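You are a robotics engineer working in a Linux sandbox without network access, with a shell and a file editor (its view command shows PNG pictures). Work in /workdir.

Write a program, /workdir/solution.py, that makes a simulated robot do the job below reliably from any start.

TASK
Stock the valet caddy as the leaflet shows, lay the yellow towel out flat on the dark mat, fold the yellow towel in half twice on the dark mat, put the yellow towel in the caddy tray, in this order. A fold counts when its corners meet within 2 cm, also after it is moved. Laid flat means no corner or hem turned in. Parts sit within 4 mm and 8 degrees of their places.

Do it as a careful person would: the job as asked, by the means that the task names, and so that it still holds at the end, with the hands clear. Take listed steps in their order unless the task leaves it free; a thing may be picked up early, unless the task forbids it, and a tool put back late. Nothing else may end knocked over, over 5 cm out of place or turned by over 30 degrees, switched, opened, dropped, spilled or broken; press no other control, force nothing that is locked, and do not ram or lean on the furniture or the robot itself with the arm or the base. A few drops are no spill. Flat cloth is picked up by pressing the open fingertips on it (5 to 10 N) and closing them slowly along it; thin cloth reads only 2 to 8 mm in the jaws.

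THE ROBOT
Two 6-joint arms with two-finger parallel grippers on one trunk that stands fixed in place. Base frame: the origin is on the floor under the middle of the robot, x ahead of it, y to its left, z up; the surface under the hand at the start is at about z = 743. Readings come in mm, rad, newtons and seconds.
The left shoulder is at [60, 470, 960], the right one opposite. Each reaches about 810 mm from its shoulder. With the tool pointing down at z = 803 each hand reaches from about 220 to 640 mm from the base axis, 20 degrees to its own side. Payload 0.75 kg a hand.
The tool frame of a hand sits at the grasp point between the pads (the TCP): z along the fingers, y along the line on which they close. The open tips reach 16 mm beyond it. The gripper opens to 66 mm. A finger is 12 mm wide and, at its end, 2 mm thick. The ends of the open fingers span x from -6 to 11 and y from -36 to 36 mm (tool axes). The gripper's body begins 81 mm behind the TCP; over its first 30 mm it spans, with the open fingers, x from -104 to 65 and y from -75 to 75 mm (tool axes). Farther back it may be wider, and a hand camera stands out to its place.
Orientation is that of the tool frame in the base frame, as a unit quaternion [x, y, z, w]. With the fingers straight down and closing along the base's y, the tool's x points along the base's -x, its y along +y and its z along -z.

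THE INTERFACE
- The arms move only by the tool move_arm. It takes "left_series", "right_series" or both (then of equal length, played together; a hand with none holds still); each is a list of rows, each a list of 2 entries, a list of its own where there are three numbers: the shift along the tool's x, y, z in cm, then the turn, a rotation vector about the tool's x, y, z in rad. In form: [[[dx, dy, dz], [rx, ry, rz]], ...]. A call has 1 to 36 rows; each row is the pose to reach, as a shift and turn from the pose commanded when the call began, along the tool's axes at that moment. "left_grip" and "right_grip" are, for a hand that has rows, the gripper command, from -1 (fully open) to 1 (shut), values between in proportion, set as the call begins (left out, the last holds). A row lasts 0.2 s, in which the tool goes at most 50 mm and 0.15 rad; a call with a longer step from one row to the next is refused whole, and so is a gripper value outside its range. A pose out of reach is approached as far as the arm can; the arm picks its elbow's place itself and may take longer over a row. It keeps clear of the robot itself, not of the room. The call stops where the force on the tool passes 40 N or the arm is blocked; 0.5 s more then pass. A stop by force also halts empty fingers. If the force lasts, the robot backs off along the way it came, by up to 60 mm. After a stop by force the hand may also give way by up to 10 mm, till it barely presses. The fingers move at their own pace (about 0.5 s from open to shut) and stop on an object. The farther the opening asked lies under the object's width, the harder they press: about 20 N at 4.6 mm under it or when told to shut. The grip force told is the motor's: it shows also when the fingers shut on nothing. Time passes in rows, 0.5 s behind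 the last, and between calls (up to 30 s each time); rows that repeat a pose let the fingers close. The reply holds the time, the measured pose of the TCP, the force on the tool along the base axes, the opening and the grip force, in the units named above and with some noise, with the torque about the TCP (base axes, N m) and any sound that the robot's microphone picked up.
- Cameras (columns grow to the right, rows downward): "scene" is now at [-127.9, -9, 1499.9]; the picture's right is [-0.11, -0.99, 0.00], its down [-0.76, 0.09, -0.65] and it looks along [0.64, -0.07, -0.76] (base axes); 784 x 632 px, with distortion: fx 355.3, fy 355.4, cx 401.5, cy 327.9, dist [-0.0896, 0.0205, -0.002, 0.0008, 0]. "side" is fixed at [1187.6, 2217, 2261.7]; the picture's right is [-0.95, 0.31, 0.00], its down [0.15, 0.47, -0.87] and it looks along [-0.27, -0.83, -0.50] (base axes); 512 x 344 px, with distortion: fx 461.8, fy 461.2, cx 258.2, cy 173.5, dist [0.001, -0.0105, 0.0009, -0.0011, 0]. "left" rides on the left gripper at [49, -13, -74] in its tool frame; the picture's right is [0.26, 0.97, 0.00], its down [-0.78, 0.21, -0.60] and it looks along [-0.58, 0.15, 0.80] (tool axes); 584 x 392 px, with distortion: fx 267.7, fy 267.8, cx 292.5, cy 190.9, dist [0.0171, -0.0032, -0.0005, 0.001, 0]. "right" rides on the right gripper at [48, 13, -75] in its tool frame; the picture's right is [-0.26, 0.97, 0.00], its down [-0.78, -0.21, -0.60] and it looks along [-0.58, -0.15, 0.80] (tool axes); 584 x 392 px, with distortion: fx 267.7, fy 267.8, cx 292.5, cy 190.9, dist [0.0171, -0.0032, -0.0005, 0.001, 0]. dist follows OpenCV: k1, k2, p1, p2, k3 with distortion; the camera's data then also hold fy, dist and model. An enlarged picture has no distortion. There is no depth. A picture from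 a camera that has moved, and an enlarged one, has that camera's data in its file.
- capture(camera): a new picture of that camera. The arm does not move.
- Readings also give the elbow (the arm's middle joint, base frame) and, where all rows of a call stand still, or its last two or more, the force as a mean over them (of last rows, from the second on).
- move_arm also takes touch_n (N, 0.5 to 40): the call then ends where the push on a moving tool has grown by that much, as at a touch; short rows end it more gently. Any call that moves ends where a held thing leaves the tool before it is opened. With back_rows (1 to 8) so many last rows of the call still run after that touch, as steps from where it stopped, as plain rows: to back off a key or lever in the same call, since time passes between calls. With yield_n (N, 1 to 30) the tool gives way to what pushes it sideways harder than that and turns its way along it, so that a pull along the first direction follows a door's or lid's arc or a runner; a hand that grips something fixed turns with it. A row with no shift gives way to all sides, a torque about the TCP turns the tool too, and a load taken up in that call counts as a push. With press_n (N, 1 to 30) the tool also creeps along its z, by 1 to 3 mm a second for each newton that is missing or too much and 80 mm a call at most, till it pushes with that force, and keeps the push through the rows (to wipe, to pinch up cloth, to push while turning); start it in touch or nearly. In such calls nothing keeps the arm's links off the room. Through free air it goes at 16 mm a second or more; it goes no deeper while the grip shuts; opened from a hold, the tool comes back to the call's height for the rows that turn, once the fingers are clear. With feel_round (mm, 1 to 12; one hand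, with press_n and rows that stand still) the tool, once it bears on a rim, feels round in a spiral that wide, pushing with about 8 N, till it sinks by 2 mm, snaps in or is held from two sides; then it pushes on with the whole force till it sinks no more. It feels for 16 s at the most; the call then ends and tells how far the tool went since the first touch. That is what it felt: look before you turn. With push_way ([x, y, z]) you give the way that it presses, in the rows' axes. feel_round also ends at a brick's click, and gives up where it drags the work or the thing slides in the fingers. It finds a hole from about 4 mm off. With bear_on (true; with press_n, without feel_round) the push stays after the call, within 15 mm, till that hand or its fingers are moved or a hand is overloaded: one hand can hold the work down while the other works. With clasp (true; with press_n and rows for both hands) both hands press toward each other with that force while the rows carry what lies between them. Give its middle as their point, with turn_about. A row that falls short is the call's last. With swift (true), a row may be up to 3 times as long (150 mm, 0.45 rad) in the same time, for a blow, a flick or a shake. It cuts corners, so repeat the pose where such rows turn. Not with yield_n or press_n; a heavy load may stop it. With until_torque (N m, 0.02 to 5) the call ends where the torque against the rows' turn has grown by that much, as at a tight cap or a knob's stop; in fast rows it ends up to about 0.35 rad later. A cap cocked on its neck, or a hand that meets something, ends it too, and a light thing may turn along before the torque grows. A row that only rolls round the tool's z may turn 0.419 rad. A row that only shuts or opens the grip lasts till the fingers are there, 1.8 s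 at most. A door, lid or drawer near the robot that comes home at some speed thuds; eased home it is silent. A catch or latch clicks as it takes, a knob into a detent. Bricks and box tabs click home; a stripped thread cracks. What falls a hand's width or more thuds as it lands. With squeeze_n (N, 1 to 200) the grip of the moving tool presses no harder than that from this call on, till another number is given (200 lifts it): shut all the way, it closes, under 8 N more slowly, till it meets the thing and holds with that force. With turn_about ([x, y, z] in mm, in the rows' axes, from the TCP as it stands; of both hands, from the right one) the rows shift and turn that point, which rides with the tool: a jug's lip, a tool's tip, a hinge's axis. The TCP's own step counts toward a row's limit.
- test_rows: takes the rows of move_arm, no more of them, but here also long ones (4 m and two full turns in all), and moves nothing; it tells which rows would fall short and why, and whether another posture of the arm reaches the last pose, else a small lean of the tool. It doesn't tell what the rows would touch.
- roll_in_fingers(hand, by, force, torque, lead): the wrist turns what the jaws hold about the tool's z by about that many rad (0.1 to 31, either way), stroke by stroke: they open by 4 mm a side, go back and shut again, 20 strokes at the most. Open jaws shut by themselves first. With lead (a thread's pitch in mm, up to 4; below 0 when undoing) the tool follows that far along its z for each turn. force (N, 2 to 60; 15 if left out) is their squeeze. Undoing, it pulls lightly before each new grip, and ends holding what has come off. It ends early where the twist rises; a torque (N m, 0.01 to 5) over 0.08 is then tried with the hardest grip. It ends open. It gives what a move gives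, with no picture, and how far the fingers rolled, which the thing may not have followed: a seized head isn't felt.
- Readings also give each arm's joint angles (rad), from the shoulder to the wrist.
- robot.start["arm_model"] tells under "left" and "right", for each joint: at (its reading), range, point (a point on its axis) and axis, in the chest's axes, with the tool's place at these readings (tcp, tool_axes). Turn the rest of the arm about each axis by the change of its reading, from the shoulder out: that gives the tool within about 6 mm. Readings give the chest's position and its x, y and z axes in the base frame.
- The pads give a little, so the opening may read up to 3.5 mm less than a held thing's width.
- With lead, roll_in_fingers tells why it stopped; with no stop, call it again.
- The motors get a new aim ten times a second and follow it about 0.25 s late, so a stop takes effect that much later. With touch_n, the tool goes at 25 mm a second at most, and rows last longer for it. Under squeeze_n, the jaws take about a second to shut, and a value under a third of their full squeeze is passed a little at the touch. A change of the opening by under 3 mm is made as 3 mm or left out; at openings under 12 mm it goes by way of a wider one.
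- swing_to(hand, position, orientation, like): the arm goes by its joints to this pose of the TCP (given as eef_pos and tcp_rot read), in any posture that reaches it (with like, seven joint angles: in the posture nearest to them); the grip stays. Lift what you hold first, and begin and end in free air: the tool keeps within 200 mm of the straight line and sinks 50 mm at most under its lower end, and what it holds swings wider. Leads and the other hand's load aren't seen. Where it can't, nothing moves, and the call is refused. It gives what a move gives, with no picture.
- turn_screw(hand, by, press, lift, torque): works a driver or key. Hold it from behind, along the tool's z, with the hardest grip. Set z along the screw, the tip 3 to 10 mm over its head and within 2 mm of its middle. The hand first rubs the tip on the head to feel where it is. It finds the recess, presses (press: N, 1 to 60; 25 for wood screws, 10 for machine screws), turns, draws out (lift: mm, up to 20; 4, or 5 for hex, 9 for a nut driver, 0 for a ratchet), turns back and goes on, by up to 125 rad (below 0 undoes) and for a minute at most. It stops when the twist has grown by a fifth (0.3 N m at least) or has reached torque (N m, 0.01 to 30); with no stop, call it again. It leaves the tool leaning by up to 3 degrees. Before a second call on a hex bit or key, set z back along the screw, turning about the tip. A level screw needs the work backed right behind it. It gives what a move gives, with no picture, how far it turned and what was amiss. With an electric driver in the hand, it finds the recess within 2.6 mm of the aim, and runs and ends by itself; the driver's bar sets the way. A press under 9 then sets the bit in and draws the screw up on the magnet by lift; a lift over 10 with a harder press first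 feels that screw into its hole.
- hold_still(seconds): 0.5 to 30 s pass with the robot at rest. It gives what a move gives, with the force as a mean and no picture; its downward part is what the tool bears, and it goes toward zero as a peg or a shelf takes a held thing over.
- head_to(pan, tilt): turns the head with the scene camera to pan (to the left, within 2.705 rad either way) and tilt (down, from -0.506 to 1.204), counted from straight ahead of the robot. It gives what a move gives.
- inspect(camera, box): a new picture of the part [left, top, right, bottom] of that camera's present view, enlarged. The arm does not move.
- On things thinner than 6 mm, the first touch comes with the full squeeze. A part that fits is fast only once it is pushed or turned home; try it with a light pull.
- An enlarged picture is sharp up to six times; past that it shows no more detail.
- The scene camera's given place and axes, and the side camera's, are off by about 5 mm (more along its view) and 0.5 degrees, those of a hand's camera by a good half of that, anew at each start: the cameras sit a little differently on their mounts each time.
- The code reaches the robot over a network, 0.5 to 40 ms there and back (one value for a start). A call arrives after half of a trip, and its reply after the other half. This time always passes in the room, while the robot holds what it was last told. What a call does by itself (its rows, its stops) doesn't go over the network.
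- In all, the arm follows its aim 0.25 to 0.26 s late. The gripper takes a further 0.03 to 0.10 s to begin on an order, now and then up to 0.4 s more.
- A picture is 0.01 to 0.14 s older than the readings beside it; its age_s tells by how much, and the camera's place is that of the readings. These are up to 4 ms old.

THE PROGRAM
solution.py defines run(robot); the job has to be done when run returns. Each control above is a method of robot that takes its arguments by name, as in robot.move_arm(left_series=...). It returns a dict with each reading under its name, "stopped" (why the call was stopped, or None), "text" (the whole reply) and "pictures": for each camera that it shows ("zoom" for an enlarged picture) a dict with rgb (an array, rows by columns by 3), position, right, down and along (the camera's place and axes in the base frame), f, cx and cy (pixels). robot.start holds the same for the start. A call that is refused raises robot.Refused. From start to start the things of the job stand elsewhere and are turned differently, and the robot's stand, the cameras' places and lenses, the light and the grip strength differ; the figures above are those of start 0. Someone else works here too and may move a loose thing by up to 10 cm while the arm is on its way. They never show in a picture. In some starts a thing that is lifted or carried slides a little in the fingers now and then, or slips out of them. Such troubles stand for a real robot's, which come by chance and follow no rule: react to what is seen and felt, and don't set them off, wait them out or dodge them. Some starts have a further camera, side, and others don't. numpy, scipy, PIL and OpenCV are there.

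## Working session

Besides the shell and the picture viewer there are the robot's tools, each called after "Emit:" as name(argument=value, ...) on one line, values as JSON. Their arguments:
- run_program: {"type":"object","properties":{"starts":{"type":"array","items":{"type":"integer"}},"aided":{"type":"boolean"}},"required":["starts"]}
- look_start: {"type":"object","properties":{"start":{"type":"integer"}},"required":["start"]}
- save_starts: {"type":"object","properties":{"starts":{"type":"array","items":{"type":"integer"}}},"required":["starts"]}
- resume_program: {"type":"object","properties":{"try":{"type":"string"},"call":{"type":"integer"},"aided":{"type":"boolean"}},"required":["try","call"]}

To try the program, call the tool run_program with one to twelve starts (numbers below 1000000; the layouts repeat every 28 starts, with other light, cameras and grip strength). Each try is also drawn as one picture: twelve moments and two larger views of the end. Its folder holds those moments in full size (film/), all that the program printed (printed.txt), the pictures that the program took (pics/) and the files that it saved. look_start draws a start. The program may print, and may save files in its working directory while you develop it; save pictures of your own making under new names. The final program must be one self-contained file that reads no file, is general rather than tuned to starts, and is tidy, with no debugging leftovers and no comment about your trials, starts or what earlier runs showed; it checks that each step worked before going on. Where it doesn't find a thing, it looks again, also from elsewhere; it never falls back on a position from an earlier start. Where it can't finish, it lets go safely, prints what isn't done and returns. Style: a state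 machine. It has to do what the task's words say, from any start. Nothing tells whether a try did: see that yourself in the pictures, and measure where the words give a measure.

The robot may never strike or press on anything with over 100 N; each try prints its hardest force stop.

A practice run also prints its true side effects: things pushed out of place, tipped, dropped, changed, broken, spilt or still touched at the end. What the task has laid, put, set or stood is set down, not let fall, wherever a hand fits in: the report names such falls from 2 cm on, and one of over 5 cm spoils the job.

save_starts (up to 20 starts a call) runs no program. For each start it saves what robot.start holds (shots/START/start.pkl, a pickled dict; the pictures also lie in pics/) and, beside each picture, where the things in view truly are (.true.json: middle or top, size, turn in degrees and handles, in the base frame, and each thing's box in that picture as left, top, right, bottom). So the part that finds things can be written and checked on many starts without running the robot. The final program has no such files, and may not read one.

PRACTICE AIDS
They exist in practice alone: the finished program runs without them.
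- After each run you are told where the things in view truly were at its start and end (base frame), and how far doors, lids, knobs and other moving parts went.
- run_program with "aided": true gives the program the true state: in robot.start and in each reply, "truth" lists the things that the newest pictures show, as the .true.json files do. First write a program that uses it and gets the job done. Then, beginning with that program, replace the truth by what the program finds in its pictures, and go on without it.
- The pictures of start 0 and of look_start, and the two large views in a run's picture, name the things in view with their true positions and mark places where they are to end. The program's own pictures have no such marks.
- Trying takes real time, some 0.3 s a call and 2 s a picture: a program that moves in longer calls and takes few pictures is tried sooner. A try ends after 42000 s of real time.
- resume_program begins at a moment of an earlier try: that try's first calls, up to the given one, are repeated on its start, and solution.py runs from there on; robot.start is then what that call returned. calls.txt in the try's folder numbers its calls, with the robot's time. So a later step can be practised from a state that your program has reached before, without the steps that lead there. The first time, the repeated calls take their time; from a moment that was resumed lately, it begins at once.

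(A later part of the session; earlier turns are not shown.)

```bash
cd /workdir; cat src/90_towel_job.py | head -500
```

```text
EASY_REACH = np.array([428.0, 0.0])         # both hands reach the near and far hem of a towel that lies here
FOLDING = [(190, 170), (146, 110), (118, 92)]    # the fingertips' way: short of the other end, and height
OVERLAP = np.array([0.0, 0.0])              # a corner is laid so far beyond the one under it, as the layers creep
RIDGE_OPENING = 50.0
MOST_PULLS = 5                              # at the hems, each time that the towel has been laid
TRAY_OFFSET = np.array([0.0, 11.0])         # the folded towel is drawn so far beyond the tray's middle
STRIP = np.tile([WHOLE, HALF], 2)
ASIDE = 0.52                                # the left hand's tilt that makes room for the right


class Job(Stocking):
    """The further states, which spread, fold and stow the towel."""

    def __init__(self, robot):
        super().__init__(robot)
        self.towel = None       # its outline as last seen
        self.left_at = None     # where it was last put down
        self.shunned = None     # a point at which it has no corner to be taken
        self.layered = False    # whether its corners may lie on one another
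        self.turns = {}         # for each hand that holds a corner, the yaw at which to lay it
        self.lip = False        # whether its far hem was left standing up
        self.inset = HEM_INSET  # how far from its corners that hem was held
        self.drawn = None       # the way along which it was drawn into the tray
        self.tended = []        # the pulls at its hems since it was laid
        self.spreads = 0        # how often it has been spread since it was opened out

    def free_near(self, spot, room=SIDE / 2 + 92):
        """The point nearest to a spot that leaves some room between itself and the stocked caddy."""
        return np.array([spot[0], max([spot[1]] + [foot[1] + room for _, foot in self.standing()])])

    def on_mat_near(self, spot):
        """The like, for the middle of the towel when it is to lie wholly on the mat."""
        play = MAT_HALF - SIDE / 2 - [9, 12]
        return np.clip(self.free_near(spot), self.mat.origin - play, self.mat.origin + play)

    def on_mat(self, outline):
        return bool(np.all(np.abs(self.mat.local(outline.border)) < MAT_HALF + 4 * FRINGE))

    def seek_towel(self):
        spots = [self.left_at] * (self.left_at is not None) + list(self.mat.world([[100, 370], [0, 0], [0, -400]]))
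        for spot in spots:
            self.towel = scan(self.rig, self.rig.arms, spot, 430 if self.towel else 330)
            if len(self.towel.border):
                self.left_at = self.towel.middle
                return self.towel
        raise Trouble("the towel is not to be seen")

    def find_towel(self):
        """Looks at the towel and decides what it needs next."""
        for arm in self.rig.arms:
            arm.obstacles = self.standing()
        outline = self.seek_towel()
        towel('scan')  # dev
        if abs(outline.box()[0].yaw) > 0.5 or not outline.measures(WHOLE, 90, 25, 90):
            return State.DRAW_OUT
        flat, lipped = outline.is_flat(), self.lip and outline.measures(WHOLE, 32, 12, 24)
        placed = abs(outline.box()[0].yaw) < 0.2 and self.on_mat(outline)
        if placed and flat:
            return State.FOLD_ONCE
        if lipped:
            return State.TURN_BACK
        if not flat and len(self.tended) < MOST_PULLS and any(self.stretchings()):
            return State.STRETCH
        if placed and outline.is_flat(ease=5.0):
            return State.FOLD_ONCE
        return State.SPREAD if outline.flaw(*NEAR_HEM) < 40 and self.spreads < 3 else State.DRAW_OUT

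    def corner_pinch(self, arm, corner, inward, along, turn, laid_yaw, slide=STILL):
        """The place at which to pinch near a corner, so that the hand has about the laid yaw
        once it has made a turn."""
        middle = corner + (FLAP + PINCH_OPENING / 2) * inward + HEM_INSET * along
        return pinch_place(arm, middle, inward, self.level_at(middle) + 1.5, laid_yaw - turn, stroke=slide)

    def draw_out(self):
        """Hangs the towel from its best corner and draws it out along the bench."""
        rig, (left, right) = self.rig, self.rig.arms
        inner, scale = (self.towel.middle, 40) if self.shunned is None else (self.shunned, 8)
        for corner in sorted(self.towel.corners(), key=lambda corner: corner.flaw - length(corner.point - inner) / scale):
            along, inward = sorted(corner.ways, key=lambda way: way @ across(corner.inward))
            turn = wrap(-math.pi / 4 - bearing(inward))
            slides = [-45 * along - 25 * inward, -45 * along, -70 * inward] * self.layered + [STILL]
            pinches = ((self.corner_pinch(left, corner.point, inward, along, turn, -0.7 * math.pi, slide), slide) for slide in slides)
            place, slide = next(((place, slide) for place, slide in pinches if place), (None, None))
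            if place:
                break
        else:
            return self.fetch()
        trace('corner', corner.point, corner.flaw, corner.parts, place.yaw, turn, 'slide', slide)  # dev
        rig.rest(right)
        self.shunned = place.tip[:2]
        if not pinch(rig, left, place, slide):
            raise Trouble("the fingers did not catch the towel")
        drop = math.sqrt(2) * SIDE - 40
        start = np.array([max(self.mat.origin[0] - 120, 325), max(self.mat.origin[1] - 170, -160)])
        yaw = min(place.yaw + turn + 2 * math.pi * np.arange(-1, 2), key=lambda yaw: abs(yaw + 0.7))
        self.left_at, self.shunned, self.spreads = np.array([start[0], 180.0]), None, 0
        lead(rig, {left: [at(place.tip[:2] + 50 * corner.inward, MAT_Z + drop + 25)]}, speed=160)
        lead(rig, {left: [at(start, MAT_Z + drop + 25)]}, {left: yaw}, pause=4)
        lead(rig, {left: [[start[0], y, MAT_Z + z] for y, z in ((start[1] + 100, drop - 40), (290, 50), (350, 25))]})
        towel('kite')  # dev
        return State.DOUBLE

    def fetch(self):
        """Brings a towel whose corners the left hand does not reach to the middle."""
        rig, outline = self.rig, self.towel
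        points = outline.border + 35 * unit(outline.middle - outline.border)
        arm = min(rig.arms, key=lambda arm: length(outline.middle - arm.shoulder[:2]))
        middle = min([outline.middle, *points], key=lambda point: max(length(point - arm.shoulder[:2]), 580))
        rig.rest(rig.other(arm))
        places = [pinch_place(arm, middle, across(heading(yaw)), CLOTH_Z + 8, yaw)
                  for yaw in arm.azimuth(middle) + np.arange(-2.4, 2.5, 0.4)]
        if not pinch(rig, arm, max(filter(None, places), default=None,
                                   key=lambda place: clearance(place, PINCH_OPENING, self.standing()))):
            raise Trouble("the fingers did not catch the towel")
        self.lay_down([arm])
        return State.FIND_TOWEL

    def double(self):
        """Takes the towel's trailing corner with the other hand and lays the towel down
        doubled, so that a corner next to the first one stands out on top."""
        rig, (left, right) = self.rig, self.rig.arms
        held = left.place.tip[:2]
        outline = glance(rig, right, held - 1.15 * SIDE * LEFTWARD)
        tip = outline.border[length(outline.border - held).argmax()]
        near = outline.border[length(outline.border - tip) < 80]
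        inward = unit(unit(near - tip).sum(0))
        trace('tip', tip, length(tip - held), inward, [(c.point, c.flaw) for c in outline.corners()[:1]])  # dev
        self.layered = bool(length(tip - held) < 1.05 * SIDE)
        if self.layered:
            raise Trouble("the towel is not held by a corner")
        for middle, way in ((tip + 56 * inward - 13 * across(inward), inward), (tip + 35 * inward, across(inward))):
            if pinch(rig, right, pinch_place(right, middle, way, self.level_at(middle) + 1.5, 0.3)):
                break
        else:
            raise Trouble("the fingers did not catch the towel")
        drop, width = 0.72 * SIDE, span(rig) - 2
        end = np.array([DECK_X + drop + 125, max(self.mat.origin[1] + 55, -90)])
        track = laying(end, AHEAD, drop, 70.0, 24.0)
        lifted = at(between_hands(rig) - 50 * LEFTWARD, track[0, 2])
        self.left_at = end - 80 * AHEAD
        lead(rig, abreast(rig, [lifted, track[0] + [45, 10, 0]], width),
             {right: right.place.yaw + wrap(math.pi / 2 - bearing(inward))})
        width = tauten(rig, 365.0)
        lead(rig, abreast(rig, track[:1], width), pause=3)
        towel('hang1')  # dev
        lead(rig, abreast(rig, track[1:], width), speed=110)
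        unpinch(rig, {right: -LEFTWARD})
        towel('triangle')  # dev
        return State.TAKE_SECOND

    def take_second(self):
        """Takes the corner next to the one that the left hand holds."""
        rig, (left, right) = self.rig, self.rig.arms
        held = left.place.tip[:2]
        outline = glance(rig, right, held - [0.65 * SIDE, 0.65 * SIDE])
        corners = [corner for corner in outline.corners() if 0.72 < length(corner.point - held) / SIDE < 1.06]
        trace('second', [(c.point, c.flaw, length(c.point - held)) for c in corners[:2]])  # dev
        if not corners or corners[0].flaw > 8:
            raise Trouble("no second corner of the towel stands out")
        corner = corners[0]
        along, inward = sorted(corner.ways, key=lambda way: -way @ (held - corner.point))
        turn = -bearing(inward)
        place, laid_yaw = self.corner_pinch(right, corner.point, inward, along, turn, math.pi / 2), left.place.yaw + math.pi / 4
        if length(corner.point - held) < 270:
            lead(rig, {left: [left.place.tip + 10 * UP]}, tilts={left: 0.5}, speed=10)
        if not pinch(rig, right, place):
            raise Trouble("the fingers did not catch the towel")
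        self.turns = {left: laid_yaw, right: place.yaw + turn}
        return State.OPEN_OUT

    def open_out(self):
        """Lifts the towel by the two corners and lays it out toward the robot."""
        rig, middle = self.rig, self.on_mat_near(EASY_REACH - 25 * LEFTWARD)
        track = laying(middle - (SIDE / 2 - 42 - FLAP) * AHEAD, -AHEAD, SIDE - 47 - FLAP, 60.0, 23.0)
        top, width = track[0, 2], min(span(rig), SIDE - 2 * HEM_INSET - 20)
        way = unit((rig.left.place.tip - rig.right.place.tip)[:2])
        self.left_at = middle
        lead(rig, abreast(rig, [at(between_hands(rig) + 60 * AHEAD, top)], width, way))
        lead(rig, abreast(rig, [at(middle, top)], width), self.turns)
        width = tauten(rig, SIDE - HEM_INSET)
        lead(rig, abreast(rig, track[:1], width), pause=4)
        lead(rig, abreast(rig, track[1:], width), speed=110)
        towel('laid2'); trace('span', span(rig), width)  # dev
        unpinch(rig, {arm: -AHEAD + 0.25 * arm.side * LEFTWARD for arm in rig.arms})
        self.tended, self.lip = [], False
        return State.FIND_TOWEL

    def pulls(self, hem):
        """The ways to take the slack out of a hem, the best first: for each hand a spot and a stroke.
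        One hand hardly reaches the hem on the other's side, so it may only hold the cloth down."""
        (ends, outward), (short, hollow) = self.towel.ends(hem), self.towel.slack(hem)
        ways = unit(ends - ends[::-1])
        runs = (0.5 - 0.4 * ways @ AHEAD) * short + 0.7 * hollow + 3       # pleats lie near, where the towel was held
        yield "both ends", zip(self.rig.arms, ends, runs[:, None] * ways + 3 * outward)
        if hem in (LEFT_HEM, RIGHT_HEM):
            order = 1 if hem == LEFT_HEM else -1
            arms, (far, near), way = self.rig.arms[::order], ends[::order], order * ways[0]
            if hollow > 8:
                yield "far end", zip(arms, (far, near + 20 * way), ((runs.sum() - 3) * way + 3 * outward, STILL))
            for aside in (50, 0, -50) * bool(short > 8):
                pin = self.towel.middle + 70 * way + aside * outward
                yield "near end", zip(arms, (near, pin), (-(short + 4) * way + 3 * outward, STILL))

    def stretchings(self):
        """The pulls at slack hems that are in reach and have not been tried yet, the worst hem first."""
        slacks = {hem: self.towel.slack(hem) for hem in (LEFT_HEM, NEAR_HEM, RIGHT_HEM, FAR_HEM)}
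        trace('slacks', *slacks.items())  # dev
        for hem in sorted((hem for hem in slacks if slacks[hem].sum() > 10), key=lambda hem: -slacks[hem] @ [1, 2]):
            for kind, pull in self.pulls(hem):
                if (hem, kind) not in self.tended:
                    drags = {arm: (pull_place(arm, at(spot, self.level_at(spot) + LAYER), stroke), stroke)
                             for arm, spot, stroke in pull}
                    if all(place for place, _ in drags.values()):
                        yield (hem, kind), drags

    def stretch(self):
        """Draws the ends of a hem apart, which opens pleats and pulls out what is tucked in between them."""
        pull, drags = next(self.stretchings())
        trace('HEM', *pull, *[stroke for _, stroke in drags.values()])  # dev
        self.tended.append(pull)
        pull_apart(self.rig, drags)
        return State.FIND_TOWEL

    def turn_over(self, hem, depths, middle, pitch):
        """Takes a hem with one fingertip of each hand standing so deep within it, the first depth
        that catches it, and lays the towel out around a middle with that hem on the other side.
        Returns where the fingertips are to let go."""
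        rig, way, grasps = self.rig, AHEAD if hem == NEAR_HEM else -AHEAD, []
        corners, inward = self.towel.hem(*hem)
        spots = {arm: corner + FRINGE * inward + self.inset * unit(other - corner)
                 for arm, corner, other in zip(rig.arms, corners, corners[::-1])}

        def place(arm, depth):
            held = spots[arm] + depth * inward
            return scoop_place(arm, held, np.sign(depth) * inward, self.level_at(held), int(depth > 0), -arm.side * math.pi / 2)

        hover(rig, {arm: place(arm, depths[0]) for arm in rig.arms}, SCOOP_OPENING)
        for arm in rig.arms:
            for depth in depths:
                scoop(rig, arm, place(arm, depth), np.sign(depth) * inward)
                trace('ERR hem', arm.name, depth, arm.width)  # dev
                if has_cloth(arm):
                    grasps.append(max(depth, 16.0))
                    break
            else:
                raise Trouble("the fingers did not catch the towel's hem")
        self.left_at, self.tended, self.lip = middle, [], hem == NEAR_HEM
        track = laying(middle + (SIDE / 2 - min(grasps)) * way, way, SIDE - min(grasps), 50.0, 14.0)
        width = hoist(rig, inward, at([EASY_REACH[0], middle[1]], track[0, 2]), wrap(bearing(way) - bearing(inward)))
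        if hem == FAR_HEM:
            width = tauten(rig, SIDE - self.inset)
        lead(rig, abreast(rig, track[:1], width), pause=4)
        towel('hang'); trace('ERR tips', rig.left.place.tip, rig.right.place.tip)  # dev
        lead(rig, abreast(rig, track[1:], width), leans=dict.fromkeys(rig.arms, -pitch * way), speed=110)
        towel('laid')  # dev
        return abreast(rig, at(track[-1], CLOTH_Z + 5), width)

    def spread(self):
        """Turns the towel over by its near hem, so that what was tucked under comes to lie on top.
        The scooped hem keeps a crease and is left standing up as a lip."""
        self.spreads += 1
        self.inset = 22.0 + min(self.towel.raggedness(NEAR_HEM, 60) / 2, 18)
        middle = self.on_mat_near(EASY_REACH).clip([0, -25], [413, 25])
        unroll(self.rig, self.turn_over(NEAR_HEM, [HEM_GRASP], middle, 0.0), AHEAD)
        return State.FIND_TOWEL

    def turn_back(self):
        """Turns the towel over onto the mat by the lip, which bends the crease out of it."""
        middle, self.lip = self.on_mat_near(EASY_REACH + [12, 0]), False
        room = middle[0] - SIDE / 2 - DECK_X
        self.turn_over(FAR_HEM, [-8.0, HEM_GRASP], middle, 0.3 if room > 110 else 0.05)
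        let_lie(self.rig, dict.fromkeys(self.rig.arms, -AHEAD), 20.0)
        return State.FIND_TOWEL

    def fold_once(self):
        """Pinches the towel up along its middle, so that its halves fall together, and lays it
        down with its ends near and far and its open side to the right."""
        rig, corners = self.rig, self.towel.quad()
        near_end = max(DECK_X + 105, self.mat.origin[0] - MAT_HALF[0] + 25)
        end = self.free_near([near_end + SIDE / 2, max(-40, self.mat.origin[1] - 50)], 244.0).clip(None, [math.inf, 0])
        sides = corners[:2].mean(0), corners[2:].mean(0)
        line = unit(sides[0] - sides[1])
        way = -across(line)
        c = towel('before'); Dev.before = c; trace('ERR true', corners.mean(0) - c[:, :2].mean(0))  # dev
        pinch_together(rig, {arm: pinch_place(arm, side - arm.side * 50 * line, way, CLOTH_Z, -math.pi / 2, dip=DIPS[1],
                                              stroke=RIDGE_OPENING / 2 * way)
                             for arm, side in zip(rig.arms, sides)}, RIDGE_OPENING, way)
        track, tilts = skimming(end, LEFTWARD, SIDE / 2 - 14), {rig.left: 0.25}
        self.left_at, self.shunned, self.layered = end - SIDE / 6 * LEFTWARD, end, True
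        width = hoist(rig, STILL, at(end - 60 * LEFTWARD, track[0, 2] + 10), wrap(math.pi - bearing(line)), tilts)
        lead(rig, abreast(rig, track[:1], width, -AHEAD), tilts=tilts, speed=80, pause=3)
        towel('hung'); trace('ERR end', end, rig.left.place.tip, rig.right.place.tip); jaws(rig, rig.left); jaws(rig, rig.right)  # dev
        lead(rig, abreast(rig, track[1:], width, -AHEAD), tilts=tilts, speed=80)
        towel('fold1')  # dev
        let_lie(rig, dict.fromkeys(rig.arms, 0.5 * LEFTWARD))
        self.withdraw()
        return State.MATCH_ONCE

    def match_once(self):
        """Lays the upper half's edge on the lower half's at both ends. Slack would push it out
        again, and is therefore drawn round the crease."""
        rig, arm, level = self.rig, self.rig.right, MAT_Z + 2 * LAYER
        rig.rest(rig.left)
        trace('FOLD turned', fold_dist(towel('turned')))  # dev
        if not self.seek_towel().measures(STRIP, 45, 25, 35):
            raise Trouble("the first fold is not even")
        rig.rest(rig.left)
        for number in (NEAR_RIGHT, FAR_RIGHT):
            corner, outwards = self.towel.corner(number)
            side, end = sorted(outwards, key=lambda way: way @ LEFTWARD)
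            slack = match_edges(rig, arm, over_corner(arm, corner, outwards, level), side[None], 0.0)[0]
            towel('swept')  # dev
            by_crease = drag_place(arm, at(corner - 60 * end - (SIDE / 2 - 40) * side, level), arm.place.yaw, -slack * side)
            if slack > 8 and by_crease:
                with Drag(rig, arm, by_crease) as drag:
                    drag.to(drag.spot - (slack - 2) * side, tries=3)
                trace('VARIANT slack', round(slack)); towel('matched')  # dev
        if not self.seek_towel().measures(STRIP, 45, 25, 35):
            raise Trouble("the first fold is not even")
        return State.FOLD_AGAIN

    def take_end(self):
        """Scoops up both layers of the folded towel's near end; returns how far each hand holds it
        from its corner, inward and to the left."""
        rig, (left, right), offsets = self.rig, self.rig.arms, {}
        corners, inward = self.towel.hem(*NEAR_HEM)
        corners = dict(zip(rig.arms, corners))

        def place(arm, attempt=0):
            inset, tilt, more_dip = (-20, ASIDE, 0.05) if arm is left else (24, 0.0, 0.0)
            grasp = END_GRASP + 4 * attempt
            held = corners[arm] + (FRINGE + grasp) * inward + inset * across(inward)
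            return scoop_place(arm, held, inward, MAT_Z, 2, -math.pi / 2, tilt, grasp, more_dip + 0.03 * attempt)

        hover(rig, {arm: place(arm) for arm in rig.arms}, SCOOP_OPENING)
        for arm, least, most in ((right, 1.2, 7.0), (left, 1.2, 20.0)):
            for attempt in range(3):
                held = scoop(rig, arm, place(arm, attempt), inward, END_GRASP + 4 * attempt)
                trace('ERR scooped', arm.name, arm.width)  # dev
                if least < arm.width < most:
                    break
            if not has_cloth(arm):
                raise Trouble("the fingers did not catch the towel's end")
            offsets[arm] = Frame(corners[arm], bearing(inward)).local(held)
        return offsets

    def fold_again(self):
        """Lifts the near end and draws it back till the far one is in easy reach; then lays it on that one."""
        rig, (left, right), corners = self.rig, self.rig.arms, self.towel.quad()
        way = unit(np.array([1, -1, -1, 1]) @ corners)
        offsets = self.take_end()
        width, line = 0.99 * span(rig), unit((left.place.tip - right.place.tip)[:2])
        ahead = max(EASY_REACH[0], self.mat.origin[0] - 42) - between_hands(rig)[0]
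        far_end = Frame(between_hands(rig) + ahead * way, bearing(way))
        track = [at(far_end.world([-back, 0]), MAT_Z + height) for back, height in [(ahead - 10, 70)] + FOLDING]
        self.left_at, self.shunned = far_end.world([-SIDE / 4, 0]), far_end.world([-SIDE / 2, SIDE / 4])
        towel('held'); trace('ERR held', *offsets.values(), [arm.width for arm in rig.arms])  # dev
        lead(rig, abreast(rig, track[:2], width, line), tilts={left: ASIDE}, speed=90, pause=2)
        towel('pulled')  # dev
        guess = far_end.world([25, -width / 2 - offsets[right][1]])
        for tilt, stops in ((-0.22, track[2:]), (-0.36, [track[-1] + at(20 * across(way), 0.0)]), (-0.02, track[-1:])):
            lead(rig, abreast(rig, stops, width, line), tilts={left: ASIDE, right: tilt}, speed=90, pause=3)
            view = rig.look(right)
            under = Outline([view], guess, 200).corner_near(guess, [-way, across(way)])
            keep('lower', view, guess=guess, side=-1); trace('ERR lower', guess, under)  # dev
            if under is not None:
                break
        else:
            raise Trouble("the towel's far end is not to be seen")
        spot = Frame(under, far_end.yaw).world(offsets[right] * [-1, 1] + OVERLAP)
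        ends = {arm: at(spot + shift, MAT_Z + 4 * LAYER + 7)
                for arm, shift in ((right, 0), (left, (offsets[right] - offsets[left])[0] * way + width * across(way)))}
        yaw = far_end.yaw - math.pi / 2

        def room(leans):
            place = Place(np.zeros(3), yaw, leans[1] * heading(yaw) - leans[0] * way).with_tip(ends[right])
            return min(7.0, clearance(right.within_reach(place).with_tip(ends[right]), SCOOP_OPENING, right.obstacles))

        pitch, shy = max(itertools.product((0.6, 0.4, 0.2, 0.0), (0.0, 0.07, 0.14)), key=room)
        trace('shy', (pitch, shy))  # dev
        lead(rig, {arm: [end + at(-75 * way, 58.0), end + at(-45 * way, 30.0), end + 6 * UP] for arm, end in ends.items()},
             dict.fromkeys(ends, yaw), {left: ASIDE + shy, right: shy}, {right: -pitch * way}, speed=70, pause=2)
        for _ in range(2):
            rig.go({arm: arm.place.with_tip(end) for arm, end in ends.items()}, speed=30, pause=2)
        towel('placed'); trace('ERR tips', *[arm.place.tip - end for arm, end in ends.items()])  # dev
        let_lie(rig, dict.fromkeys(ends, way))
        self.withdraw()
        return State.MATCH_AGAIN

    def match_again(self):
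        """Strokes the top corner flat and lays it on the others."""
        rig, level = self.rig, MAT_Z + 4 * LAYER
        if not self.seek_towel().measures(HALF, 35, 35, 40) or self.towel.seam() > 0.14:
            raise Trouble("the second fold is not even")
        trace('FRAME', self.towel.box()[0].yaw); trace('FOLD rough', fold_dist(towel('rough')))  # dev
        rig.rest(rig.left)
        corner, outwards = self.towel.corner(FAR_RIGHT)
        stroke_out(rig, rig.right, corner, unit([2, 1] @ outwards), level)
        towel('smoothed')  # dev
        even = self.seek_towel().measures(HALF, 30, 25, 30)
        trace('FRAME', self.towel.box()[0].yaw); trace('FOLD2', fold_dist(towel('fold2')))  # dev
        if not even:
            raise Trouble("the second fold is not even")
        return State.STOW

    def withdraw(self):
        """Raises both hands and parts them."""
        self.rig.go({arm: arm.within_reach(arm.place.at_height(HOVER_Z).shifted([-20, 90 * arm.side, 0]))
                     for arm in self.rig.arms})

    def stowings(self, held, inward):
        """The ways to take the folded towel at a point and draw it over a rim squarely into the tray,
        the best first: the hand's first and last place and the way in which it goes to the last."""
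        arm, packet = self.rig.right, Frame(self.towel.quad().mean(0), bearing(inward) - math.pi / 2)
        for quarters, roll in itertools.product((2, 3, 1), (-math.pi / 2, math.pi / 2)):
            grip = scoop_place(arm, held, inward, MAT_Z, 4, roll, grasp=STACK_GRASP)
            laid = Frame(self.caddy.world(TRAY_MIDDLE), self.caddy.yaw + quarters * math.pi / 2)
            end, way = laid.world(packet.local(held) - TRAY_OFFSET), -across(heading(laid.yaw))
            corners_hidden = abs(wrap(laid.yaw - 2.1 - arm.azimuth(end))) > 2.5
            if grip is None or corners_hidden or over_rim(end, way)[0, 0] < DECK_X + 45:
                continue
            yaw = arm.azimuth(end) + wrap(grip.yaw + laid.yaw - packet.yaw - arm.azimuth(end))
            last = Place(np.zeros(3), yaw, grip.tilt * heading(yaw)).with_tip(at(end, TRAY_Z + 14))
            gap = min(clearance(place, SCOOP_OPENING, arm.obstacles) for place in (last, last.shifted(at(10 * way, 20.0))))
            if gap > 5 and abs(yaw - arm.azimuth(end)) < 2.2 and arm.reaches(last, last.shifted(at(25 * way, 30.0))):
                trace('LAID', quarters, roll, laid.yaw - packet.yaw + self.towel.box()[0].yaw, 0, 0)  # dev
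                yield grip, last, way

    def stow(self):
        """Takes the folded towel by the crease that wraps all its layers and draws it over the rim into the tray."""
        rig, arm = self.rig, self.rig.right
        rig.rest(rig.left)
        self.locate_caddy()
        corners, inward = self.towel.hem(*NEAR_HEM)
        place, last, way = next(self.stowings(np.mean(corners, 0) + STACK_GRASP * inward, inward), [None] * 3)
        if place is None:
            raise Trouble("the folded towel or the tray is out of reach")
        held = scoop(rig, arm, place, inward, STACK_GRASP)
        if not has_cloth(arm):
            raise Trouble("the fingers did not catch the folded towel")
        trace('FOLD held', fold_dist(towel('held3')), arm.width, place.tilt); hanging(rig, arm, 0)  # dev
        drop, tilts, self.drawn = STACK_DROP, {arm: place.tilt}, way
        track = over_rim(last.tip[:2], way)
        high = HOLE_Z + BOTTLE.height + drop + 45
        self.left_at, self.shunned = self.caddy.world(TRAY_MIDDLE), track[-1, :2] - SIDE / 4 * across(way)
        lead(rig, {arm: [at(held + 20 * inward, MAT_Z + 0.5 * drop), at(held + 0.6 * drop * inward, MAT_Z + drop),
                         at(held + 0.6 * drop * inward, high)]}, tilts=tilts, speed=90)
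        hanging(rig, arm, 60)  # dev
        lead(rig, {arm: [at(track[0], high)]}, {arm: last.yaw}, tilts, speed=100)
        hanging(rig, arm, 60)  # dev
        lead(rig, {arm: track[:1]}, tilts=tilts, pause=3)
        lead(rig, {arm: track[1:]}, tilts=tilts, speed=70)
        trace('FOLD in', fold_dist(towel('in'))); jaws(rig, arm)  # dev
        let_lie(rig, {arm: 0.6 * way})
        return State.CHECK_TRAY

    def check_tray(self):
        """Lays the top corner, which creeps as the towel is moved, on the others again."""
        rig, arm = self.rig, self.rig.right
        self.towel = scan(rig, [arm], self.left_at, 330)
        c = towel('tray'); trace('TRAY', self.caddy.local(self.towel.middle) - TRAY_MIDDLE, fold_dist(c))  # dev
        if self.towel.measures(HALF, 45, 35, 50):
            number = length(self.towel.quad() - self.shunned).argmax()
            outwards = self.towel.corner(number)[1]
            corner = self.towel.outermost(outwards.sum(0))
            overhang = np.where(outwards @ self.drawn < -0.5, 4.0, -3.0)
            match_edges(rig, arm, over_corner(arm, corner, outwards, TRAY_Z + 4 * LAYER), outwards, overhang)
            self.towel = scan(rig, [arm], self.left_at, 330)
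            trace('FINAL', fold_dist(towel('tidied')))  # dev
        if not self.towel.measures(HALF, 45, 35, 50):
            raise Trouble("the towel does not lie folded in the tray")
        rig.rest(arm)
        return State.DONE

    def lay_down(self, holders):
        """Puts down the towel, however it hangs from the hands, where both reach it."""
        rig = self.rig
        if len(holders) == 2 and span(rig) < 200:
            rig.stay([holders.pop()], 3, opening=SCOOP_OPENING)
        for arm in set(rig.arms) - set(holders):
            rig.rest(arm)
        drop = SIDE if len(holders) == 2 else 1.3 * SIDE
        yaws = {arm: np.clip(arm.place.yaw, *arm.azimuth(EASY_REACH) + np.array([-2.0, 2.0])) for arm in holders}
        width = min(span(rig), SIDE - 2 * HEM_INSET) * (len(holders) - 1)
        track = np.array([at(EASY_REACH + [x, 0], MAT_Z + z) for x, z in ((170, drop + 30), (150, 0.8 * drop), (-110, 15))])
        self.left_at, self.shunned = EASY_REACH, track[-1, :2]
        lead(rig, {arm: [at(arm.place.tip, track[0, 2]), *abreast(rig, track, width)[arm]] for arm in holders}, yaws)
        let_lie(rig, {arm: -AHEAD for arm in holders})

    def let_go(self):
        """Puts down whatever the hands hold."""
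        super().let_go()
        holders = [arm for arm in self.rig.arms if has_cloth(arm)]
        if any(arm.place.tip[2] > MAT_Z + 45 for arm in holders):
            self.lay_down(holders)
        elif holders:
            self.shunned = holders[0].place.tip[:2]
            let_lie(self.rig, {arm: STILL for arm in holders})

    def recover(self):
```

```bash
cd /workdir; sed -n 500,520p src/90_towel_job.py; cat src/95_run.py src/80_stock.py src/50_handling.py
```

```text
    def recover(self):
        """Lets go with care; failing that, lowers the hands that hold the towel where they are and opens them."""
        for _ in range(2):
            with suppress(Trouble):
                return self.let_go()
        for arm in self.rig.arms:
            if not arm.load:
                with suppress(Trouble):
                    self.rig.move({arm: arm.within_reach(arm.place.at_height(min(arm.place.point[2], HOVER_Z)))}, speed=60)
                with suppress(Trouble):
                    self.rig.stay([arm], 3, opening=SCOOP_OPENING)

    def stand_clear(self):
        for arm in self.rig.arms:
            with suppress(Trouble):
                self.rig.rest(arm)


PATIENCE = 5000.0       # seconds after which the towel is not begun anew
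MOST_FAILURES = 6       # of any one state of the stocking
TASKS = {State.CHECK_STOCK: "stock the caddy", State.TURN_BACK: "lay the towel out flat",
         State.MATCH_AGAIN: "fold it twice", State.CHECK_TRAY: "put it in the tray"}       # by their last states
SETBACKS = (Trouble, ValueError, IndexError, cv2.error)     # the others come of a picture that makes no sense


def after_setback(job, state):
    """The state with which to go on once one has failed; None if it is time to give up."""
    job.failures[state] += 1
    if state >= State.FIND_TOWEL:
        return State.FIND_TOWEL if job.failures[state] < 4 * MOST_FAILURES else None
    if job.failures[state] >= MOST_FAILURES:
        return None
    return State.FIND_CADDY if state >= State.HAND_OVER else state


def run(robot):
    job, state = Job(robot), State.CALIBRATE
    while state is not State.DONE:
        watch(job, state)  # dev
        try:
            following = getattr(job, state.name.lower())()
        except SETBACKS as setback:
            print(f"{state.name}: {setback}")
            blame(setback)  # dev
            job.recover()
            following = after_setback(job, state)
        if following is None or (following is State.DRAW_OUT and job.rig.time > PATIENCE):
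            print("Not done:", "; ".join(task for last, task in TASKS.items() if last >= state))
            break
        state = following
    job.stand_clear()
# ---------------------------------------------------------------- the job

class State(IntEnum):
    CALIBRATE = auto()
    READ_LEAFLET = auto()
    FIND_CADDY = auto()
    FIND_PARTS = auto()
    NEXT_PART = auto()
    HAND_OVER = auto()
    SEAT_PART = auto()
    CHECK_STOCK = auto()
    FIND_TOWEL = auto()
    DRAW_OUT = auto()
    DOUBLE = auto()
    TAKE_SECOND = auto()
    OPEN_OUT = auto()
    STRETCH = auto()
    SPREAD = auto()
    TURN_BACK = auto()
    FOLD_ONCE = auto()
    MATCH_ONCE = auto()
    FOLD_AGAIN = auto()
    MATCH_AGAIN = auto()
    STOW = auto()
    CHECK_TRAY = auto()
    DONE = auto()


class Stocking:
    """The states that find the bench's things and stock the caddy."""

    def __init__(self, robot):
        self.rig = Rig(robot)
        self.first_views = [View(picture) for name, picture in robot.start["pictures"].items() if name != "side"]
        self.failures = Counter()
        self.mat = self.caddy = self.layout = self.part = None
        self.feet = {}          # where the parts stand that are not yet in the caddy
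        self.seated = []

    def standing(self, but=None):
        loose = [(part.shape, foot) for part, foot in self.feet.items() if part is not but]
        return loose + [(part.shape, self.seat_of(part)) for part in self.seated]

    def seat_of(self, part):
        return at(self.caddy.world(self.layout[part]), HOLE_Z)

    def level_at(self, xy):
        return MAT_Z if np.all(np.abs(self.mat.local(xy)) < MAT_HALF) else BENCH_Z

    def looks(self, arm, targets, distance, turn=0):
        """Views down on some points; each further turn takes them from another side."""
        views = []
        for target in targets:
            places = arm.viewpoints(target, distance, HOVER_Z + 40)
            if places:
                self.rig.travel(arm, places[turn % len(places)], height=HOVER_Z + 40,
                                opening=FULL_OPENING, pause=2)
                views.append(self.rig.look(arm))
        return views

    def calibrate(self):
        rig, turn = self.rig, self.failures[State.CALIBRATE]
        mat = self.mat or rough_mat(self.first_views)
        middle = mat.origin if mat else rig.left.shoulder[:2] * [1, 0] + [400.0, 0.0]
        for arm in rig.arms:
            rig.rest(arm)
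        shots = [shot for arm in rig.arms for shot in survey(rig, arm, middle, 1 - 0.06 * turn)]
        self.mat = rough_mat([view for _, view in shots])
        if self.mat is None:
            raise Trouble("the mat is not to be seen")
        self.mat, misfit = calibrate(rig, self.mat, shots)
        trace('cal', self.mat.origin, self.mat.yaw * 1000, misfit)  # dev
        keep('cal', dict(mat=self.mat, L=(rig.left.offsets, rig.left.mount), R=(rig.right.offsets, rig.right.mount)))  # dev
        if misfit > 0.6:
            raise Trouble("the pictures of the mat do not agree")
        for arm in rig.arms:
            balance_white(arm, self.mat, [view for own, view in shots if own is arm])
        return State.READ_LEAFLET

    def read_leaflet(self):
        rig, arm, turn = self.rig, self.rig.right, self.failures[State.READ_LEAFLET]
        for sideways in (-200, -80, -320, 40, 160):
            target = at(self.mat.world([MAT_HALF[0] + 90, sideways - 30 * turn]), 850.0 - 20 * turn)
            place = arm.aimed(target, 400, 0.0, np.array([0.7 - 0.1 * turn, 0.0]))
            if not arm.reaches(place):
                continue
            rig.go({arm: place}, opening=FULL_OPENING, pause=2)
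            view = rig.look(arm)
            keep('leaf', view)  # dev
            for corners in caddy_drawings(view)[:3]:
                close = rig.enlarge(arm, view, view.origin + 400 * view.sight(corners) @ view.axes.T, 8)
                keep('leafz', close)  # dev
                for outline in caddy_drawings(close)[:2]:
                    self.layout = read_drawing(close, outline)
                    if self.layout:
                        trace('leaflet', sideways, [self.layout[part][0] for part in PARTS])  # dev
                        return State.FIND_CADDY
        raise Trouble("the leaflet could not be read")

    def refined_caddy(self, view, caddy):
        for part in self.seated:
            view = without(view, part.shape, at(caddy.world(self.layout[part]), HOLE_Z))
        return measure_caddy(view, caddy, [self.layout[part] for part in self.seated])

    def locate_caddy(self, turn=0):
        arm, views = self.rig.right, []
        around = self.caddy.origin if self.caddy else self.mat.world([0.0, -2 * MAT_HALF[1]])
        for shift in ([0, 0], [0, -150], [120, 0], [-100, 0], [0, 150]):
            views += self.looks(arm, [at(around + shift, BLOCK_Z)], 420, turn)
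            caddy, sure = find_caddy(views, around - 250, around + 250)
            trace('caddy', sure, caddy and caddy.origin)  # dev
            if sure > 0.45:
                for view in self.looks(arm, [at(caddy.world(BLOCK.mean(0)), BLOCK_Z)], 330, turn):
                    views.append(view)
                    caddy = find_caddy([view], caddy.origin - 30, caddy.origin + 30)[0] or caddy
                    caddy = self.refined_caddy(view, caddy)
                    if caddy:
                        self.caddy = caddy
                        return view
        raise Trouble("the caddy is not to be seen")

    def find_caddy(self):
        self.locate_caddy(self.failures[State.FIND_CADDY])
        self.rig.rest(self.rig.right)
        return State.FIND_PARTS

    def find_parts(self):
        rig, turn = self.rig, sum(self.failures.values())
        wanted = [part for part in PARTS if part not in self.seated]
        low, high = self.mat.origin + WORK_AREA
        holes = [at(self.seat_of(part)[:2] + part.shape.radius * heading(np.arange(7)), BLOCK_Z) for part in wanted]
        views = []
        for arm, rows, least in ((rig.left, (480, 330), 0.45), (rig.left, (180, 40), 0.4),
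                                 (rig.right, (-100, -350), 0.3)):
            rig.rest(rig.other(arm))
            spots = [[-130, rows[1]], [-130, rows[0]], [20, rows[0]], [20, rows[1]]]
            views += [view.behind(holes) for view in self.looks(arm, at(self.mat.world(spots), 800.0), 360, turn)]
            found = find_parts(views, wanted, low, high)
            keep('items', views)  # dev
            trace('parts', *[(part.colour, xy, sure) for part, (xy, sure) in found.items()])  # dev
            self.feet = {part: at(xy, self.level_at(xy)) for part, (xy, sure) in found.items() if sure > least}
            if len(self.feet) == len(wanted) and (turn == 0 or arm is rig.right):
                return State.NEXT_PART
        raise Trouble("not all parts are to be seen")

    def next_part(self):
        if not self.feet:
            return State.CHECK_STOCK
        middle = self.handover_spot()
        self.part = min(self.feet, key=lambda part: (part.shape is STICK, self.layout[part][0] != 0,
                                                     length(self.feet[part] - middle)))
        near = length(self.feet[self.part][:2] - self.rig.right.shoulder[:2]) < 570
        return State.SEAT_PART if near else State.HAND_OVER

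    def handover_spot(self, part=None):
        """A free spot on the mat, as near to both shoulders as may be."""
        spots = self.mat.world(plan_grid(30 - MAT_HALF, MAT_HALF - 29, 10.0).reshape(-1, 2))
        cost = np.max([length(spots - arm.shoulder[:2]) for arm in self.rig.arms], 0)
        cost += 2 * np.maximum(DECK_X + 125 - spots[:, 0], 0)
        for _, foot in self.standing(but=part) if part else []:
            cost += 3 * np.maximum(90 - length(spots - foot[:2]), 0)
        return at(spots[cost.argmin()], MAT_Z)

    def hand_over(self):
        rig, part = self.rig, self.part
        standing = self.standing(but=part)
        rig.rest(rig.right)
        pick_up(rig, rig.left, part, self.feet[part], grips(part), standing)
        self.feet[part] = set_down(rig, rig.left, self.handover_spot(part), standing)
        return State.SEAT_PART

    def seat_part(self):
        rig, arm, part = self.rig, self.rig.right, self.part
        rig.rest(rig.left)
        standing = self.standing(but=part)
        load = best_grip(rig, arm, grips(part), self.seat_of(part), standing)[0]
        pick_up(rig, arm, part, self.feet[part], [load], standing)
        yaw = best_grip(rig, arm, [arm.load], self.seat_of(part), standing)[1].yaw
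        peek = 7 * heading(yaw)     # so that the hole shows beside the held part
        carry(rig, arm, at(self.seat_of(part)[:2] + peek, BLOCK_Z + 30), yaw, standing)
        for attempt in range(3):
            view = check_load(rig, arm, play=3.0 if attempt else 1.2)
            view = without(view, part.shape, arm.place.world(arm.load.foot))
            caddy = self.refined_caddy(view, self.caddy)
            if caddy is None:
                raise Trouble("the caddy is not where it was")
            trace('  caddy moved', caddy.origin - self.caddy.origin, (caddy.yaw - self.caddy.yaw) * 1000)  # dev
            self.caddy = caddy
            nudge = 1.5 * (attempt > 0) * heading(2.4 * (attempt + 2 * self.failures[State.SEAT_PART]))
            if sink_into(rig, arm, self.seat_of(part)[:2] + nudge, yaw):
                release(rig, arm)
                report(part)  # dev
                del self.feet[part]
                self.seated.append(part)
                return State.NEXT_PART if self.in_its_hole(rig.look(arm), part) else State.CHECK_STOCK
            rig.go({arm: [arm.load.place(at(self.seat_of(part)[:2] + shift, BLOCK_Z + 25), yaw)
                          for shift in (0.0, peek)]}, speed=50, pause=2)
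        raise Trouble(f"the {part.name} does not go into its hole")

    def in_its_hole(self, view, part):
        seat = self.seat_of(part)
        sure = find_parts([view], [part], seat[:2] - 6, seat[:2] + 6, HOLE_Z)[part][1]
        trace('  seated', part.colour, sure)  # dev
        return sure > 0.35

    def check_stock(self):
        """Looks at the caddy, and again from other sides at each part that does not show in its hole."""
        arm = self.rig.right
        view = self.locate_caddy(self.failures[State.CHECK_STOCK])
        keep('stock', view, caddy=self.caddy)  # dev
        missing = []
        for part in self.seated:
            top = self.seat_of(part) + part.shape.height * UP
            closer = (other for turn in range(4) for other in self.looks(arm, [top], 240, turn))
            if not any(self.in_its_hole(seen, part) for seen in itertools.chain([view], closer)):
                missing.append(part)
        self.rig.rest(arm)
        self.seated = [part for part in self.seated if part not in missing]
        if missing:
            raise Trouble(f"the {missing[0].name} does not stand in its hole")
        return State.FIND_TOWEL if len(self.seated) == len(PARTS) else State.FIND_PARTS

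    def let_go(self):
        """Stands a held part on the mat and raises both hands."""
        for arm in self.rig.arms:
            arm.load = arm.load and felt_load(arm)
            if arm.load:
                self.feet[self.part] = set_down(self.rig, arm, self.handover_spot(self.part),
                                                self.standing(but=self.part))


# ---------------------------------------------------------------- handling the parts

HOVER_Z = 905.0     # the open fingers clear the bottles


def hand_points(opening):
    """Points on the fingers, the camera and the gripper's body, in the tool's axes."""
    points = []
    for (z0, xs0, ys0), (z1, xs1, ys1) in zip(FINGER_SECTIONS, FINGER_SECTIONS[1:]):
        for share in np.linspace(0, 1, 5):
            xs, ys = (np.add(a, share * np.subtract(b, a)) for a, b in ((xs0, xs1), (ys0, ys1)))
            points += [[x, side * (opening / 2 + y), z0 + share * (z1 - z0)] for side in (1, -1)
                       for x in np.linspace(*xs, 3) for y in np.linspace(*ys, 3)]
    points += [[x, y, -62] for x in (35, 55, 75) for y in (-35, 0, 35)]
    points += [[x, y, -90 if x < -45 else -81] for x in np.linspace(-104, 65, 9) for y in np.linspace(-75, 75, 7)]
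    return np.array(points + [[-104, y, z] for y in (-25, 0, 25) for z in (-105, -130, -150)])


def clearance(place, opening, standing):
    """How far the hand at a place stays from the robot's deck and the standing parts."""
    points, body = place.world(hand_points(opening)), place.world(BODY_POINTS)
    gaps = [np.maximum(body[:, 0] - DECK_X, body[:, 2] - DECK_Z) - 10]
    for shape, foot in standing:
        apart, above = length(points[:, :2] - foot[:2]), points[:, 2] - foot[2]
        gaps += [np.maximum(apart - shape.radius, above - shape.height + shape.cap),
                 np.maximum(apart - shape.top_radius, above - shape.height)]
    return np.concatenate(gaps).min()


@dataclass
class Load:
    """How an upright part sits in the fingers: its foot in the tool's axes, and how far the
    tool leans along its heading."""
    part: Part
    foot: np.ndarray
    pitch: float

    @classmethod
    def planned(cls, part, pitch):
        return cls(part, part.shape.grip * np.array([math.sin(pitch), 0.0, math.cos(pitch)]), pitch)

    @property
    def shape(self):
        return self.part.shape

    @property
    def axis(self):
        return -np.array([math.sin(self.pitch), 0.0, math.cos(self.pitch)])

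    @property
    def opening(self):
        return 2 * self.shape.radius + 11

    def place(self, foot, yaw):
        """The tool's place with the part upright on this foot."""
        place = Place(np.zeros(3), yaw, self.pitch * heading(yaw))
        return place.shifted(foot - place.world(self.foot))


def ranked_grips(arm, loads, foot, standing):
    """Pairs of load and tool place for a part standing on this foot, the best first."""
    found = []
    for load, roll in itertools.product(loads, np.arange(-2.6, 2.61, 0.13)):
        place = load.place(foot, arm.azimuth(foot) + roll)
        gap = clearance(place, load.opening, standing)
        found.append((min(gap, 8) + 0.3 * min(gap, 25) - 20 * abs(load.pitch) - 0.7 * abs(roll), load, place))
    spare = at(10 * heading(arm.azimuth(foot)), 50.0)
    for _, load, place in sorted(found, key=lambda entry: -entry[0]):
        if arm.reaches(place, place.shifted(spare)):
            yield load, place


def best_grip(rig, arm, loads, foot, standing):
    for load, place in itertools.islice(ranked_grips(arm, loads, foot, standing), 0, 200, 2):
        if foot[0] > DECK_X + 90 or rig.allows(arm, place.shifted([-4.0, 0.0, 0.0])):
            trace('  grip gap', clearance(place, load.opening, standing), 'pitch', load.pitch, 'roll', place.yaw - arm.azimuth(foot))  # dev
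            return load, place
    raise Trouble(f"the {arm.name} hand does not reach {np.round(foot)}")


def grips(part):
    return [Load.planned(part, pitch) for pitch in (0.0, 0.12, -0.12, 0.25, -0.25, 0.4, -0.4)]


def measure_held(view, tool, load, play):
    """The load as the hand's picture shows it, however far it has slid along its axis and
    within some play across it; None if the part's edges do not show."""
    def changed(values, slide):
        foot = load.foot - (slide + values[3]) * load.axis + [values[0], values[2], 0.0]
        return replace(load, foot=foot, pitch=load.pitch + (values[0] - values[1]) / load.shape.height)

    def edges(moved):
        return part_edges(load.shape, tool.world(moved.foot), tool.axes @ moved.axis, view.origin)

    spans = [play, 2.5, play / 3, 3.5]
    fits = [(*fit_edges(view, lambda values: edges(changed(values, slide)), spans, load.part.colour), slide)
            for slide in (0, 6, -6, 12, 18, 24, 30, 36)]
    values, contrast, slide = max(fits, key=lambda fit: fit[1] * (1 - 0.005 * abs(fit[2])))
    trace('  held', values, slide, contrast)  # dev
    return replace(changed(values, slide), pitch=load.pitch) if contrast > 0.2 else None


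def felt_load(arm):
    """The load as the fingers' opening tells it: as it was, slid down to its cap, or gone."""
    load, shape = arm.load, arm.load.shape
    if abs(arm.width - 2 * shape.radius) < 7:
        return load
    if abs(arm.width - 2 * shape.top_radius) < 6:
        slide = max(shape.height - shape.cap + load.foot @ load.axis, 0.0)
        return replace(load, foot=load.foot - slide * load.axis)
    return None


def feel_load(arm):
    arm.load = felt_load(arm)
    if arm.load is None:
        raise Trouble("a part is not in the fingers")


def check_load(rig, arm, play=1.2):
    """Makes sure that the part is still in the fingers, and takes in how it sits there."""
    feel_load(arm)
    view = rig.look(arm)
    keep('held', view, tool=arm.place, load=(arm.load.foot, arm.load.pitch, arm.load.shape.height), part=arm.load.part.name)  # dev
    arm.load = measure_held(view, arm.place, arm.load, play) or arm.load
    return view


def pick_up(rig, arm, part, foot, loads, standing):
    """Takes an upright part, after a close look for it, and lifts it a little."""
    for _ in range(3):
        load, place = best_grip(rig, arm, loads, foot, standing)
        hover = arm.within_reach(place.at_height(HOVER_Z))
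        rig.travel(arm, hover, height=HOVER_Z + 30, opening=load.opening, pause=2)
        view = rig.look(arm)
        xy, sure = find_parts([view], [part], foot[:2] - 110, foot[:2] + 110)[part]
        keep('hover', view, part=part.name, foot=foot)  # dev
        least = 0.18 if length(xy - foot[:2]) < 10 else 0.35
        seen = measure_standing(view, part, at(xy, foot[2])) if sure > least else None
        trace(part.colour, 'seen', sure, xy - foot[:2], None if seen is None else seen - foot)  # dev
        if seen is None:
            break
        moved, foot = length(seen - foot), seen
        if moved < 15:
            return grasp(rig, arm, load, foot, place.yaw)
    raise Trouble(f"the {part.name} is not where it was")


def grasp(rig, arm, load, foot, yaw):
    place = load.place(foot, yaw)
    above = place.at_height(foot[2] + load.shape.height + TIP + 10)
    rig.go({arm: above}, speed=80, pause=3)
    rig.settle(arm, above, within=2.0)
    if rig.move({arm: place}, touch_n=14, pause=2) and arm.place.point[2] > place.point[2] + 8:
        rig.go({arm: above}, speed=80)
        raise Trouble("the fingers met something on the way down")
    rig.settle(arm, place, within=2.0, tries=2)
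    rig.stay([arm], 3, opening=0.0)
    up = UP @ arm.place.axes
    arm.load = Load(load.part, arm.place.local(foot) * [1, 0, 1], math.atan2(-up[0], -up[2]))
    trace('  shut', arm.width, arm.place.local(foot), up * 1000)  # dev
    rig.move({arm: arm.load.place(foot + 25 * UP, yaw)}, speed=80, pause=1)
    check_load(rig, arm, play=4.0)


def carry(rig, arm, foot, yaw, standing, lowest=BENCH_Z + 25):
    """Brings the held part's foot to a point, as low as the standing parts allow."""
    load, here = arm.load, arm.place
    start = here.world(load.foot)
    shares = np.linspace(0, 1, 40)
    track = start + shares[:, None] * (foot - start)
    level = max(lowest, start[2], foot[2])
    for level in np.arange(level, BENCH_Z + 165, 15):
        places = [load.place(at(point, level), here.yaw + share * (yaw - here.yaw))
                  for point, share in zip(track, shares)]
        if (all(clearance(place, arm.width, standing) > 25 for place in places)
                and np.all(track[:, 0] > DECK_X + load.shape.radius + 20)
                and all(level > other[2] + shape.height + 22
                        or length(track[:, :2] - other[:2]).min() > shape.radius + load.shape.radius + 25
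                        for shape, other in standing)):
            break
    lifted, over = (arm.within_reach(load.place(at(end, level), turn)) for end, turn in ((start, here.yaw), (foot, yaw)))
    trace('  carry at', level)  # dev
    for leg, (goal, speed) in enumerate([(lifted, 100), (lifted, 100), (over, 180), (load.place(foot, yaw), 80)]):
        goal = goal.shifted(goal.axes @ (load.foot - arm.load.foot))
        if length(goal.point - arm.place.point) > 6:
            stopped = rig.move({arm: goal}, speed=speed, pause=2)
            feel_load(arm)
            if stopped:
                raise Trouble(f"a carry ended early: {stopped}")
        if leg == 0:        # a part that has slid is lifted further before it sets out
            check_load(rig, arm)


def release(rig, arm):
    """Opens a little and draws the fingers straight up off the part."""
    load, arm.load = arm.load, None
    rig.stay([arm], 3, opening=load.opening - 2)
    here = arm.place
    rise = here.world(load.foot)[2] + load.shape.height + TIP + 15 - here.point[2]
    rig.go({arm: here.shifted(0.4 * rise * UP)}, speed=50)
    rig.go({arm: arm.within_reach(here.shifted(rise * UP))}, speed=100)
    rig.go({arm: arm.within_reach(here.at_height(HOVER_Z + 30))})


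def set_down(rig, arm, spot, standing):
    """Stands the held part on a spot and lets go; returns its foot."""
    yaw = best_grip(rig, arm, [arm.load], spot, standing)[1].yaw
    carry(rig, arm, spot + 30 * UP, yaw, standing)
    check_load(rig, arm)
    rig.go({arm: arm.load.place(spot + 10 * UP, yaw)}, speed=50, pause=1)
    for _ in range(3):
        rig.move({arm: arm.load.place(spot - 3 * UP, yaw)}, touch_n=12, pause=2)
        foot = arm.place.world(arm.load.foot)
        trace('  set', foot - spot, arm.force)  # dev
        if foot[2] < spot[2] + 3:
            break
    release(rig, arm)
    return at(foot, spot[2])


def sink_into(rig, arm, hole, yaw):
    """Lowers the held part into a hole; tells whether it went in and down to the bottom."""
    load, rim = arm.load, at(hole, BLOCK_Z)
    for height in (12, 6):
        rig.go({arm: load.place(rim + height * UP, yaw)}, speed=40, pause=3)
    rig.settle(arm, load.place(rim + 6 * UP, yaw), load.foot, within=0.8, tries=4)
    here = arm.place
    stopped = rig.move({arm: here.shifted(rim - 9 * UP - here.world(load.foot))}, touch_n=14, pause=2)
    trace('  enter', bool(stopped), arm.place.world(load.foot) - rim, arm.force)  # dev
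    if arm.place.world(load.foot)[2] > BLOCK_Z - 4.5:
        return False
    for _ in range(3):
        stopped = rig.move({arm: load.place(at(hole, HOLE_Z), yaw)}, touch_n=14, pause=2)
        trace('  sink', bool(stopped), arm.place.world(load.foot) - rim, arm.force)  # dev
        if arm.place.world(load.foot)[2] < HOLE_Z + 6:
            break
    return arm.place.world(load.foot)[2] < HOLE_Z + 14
```

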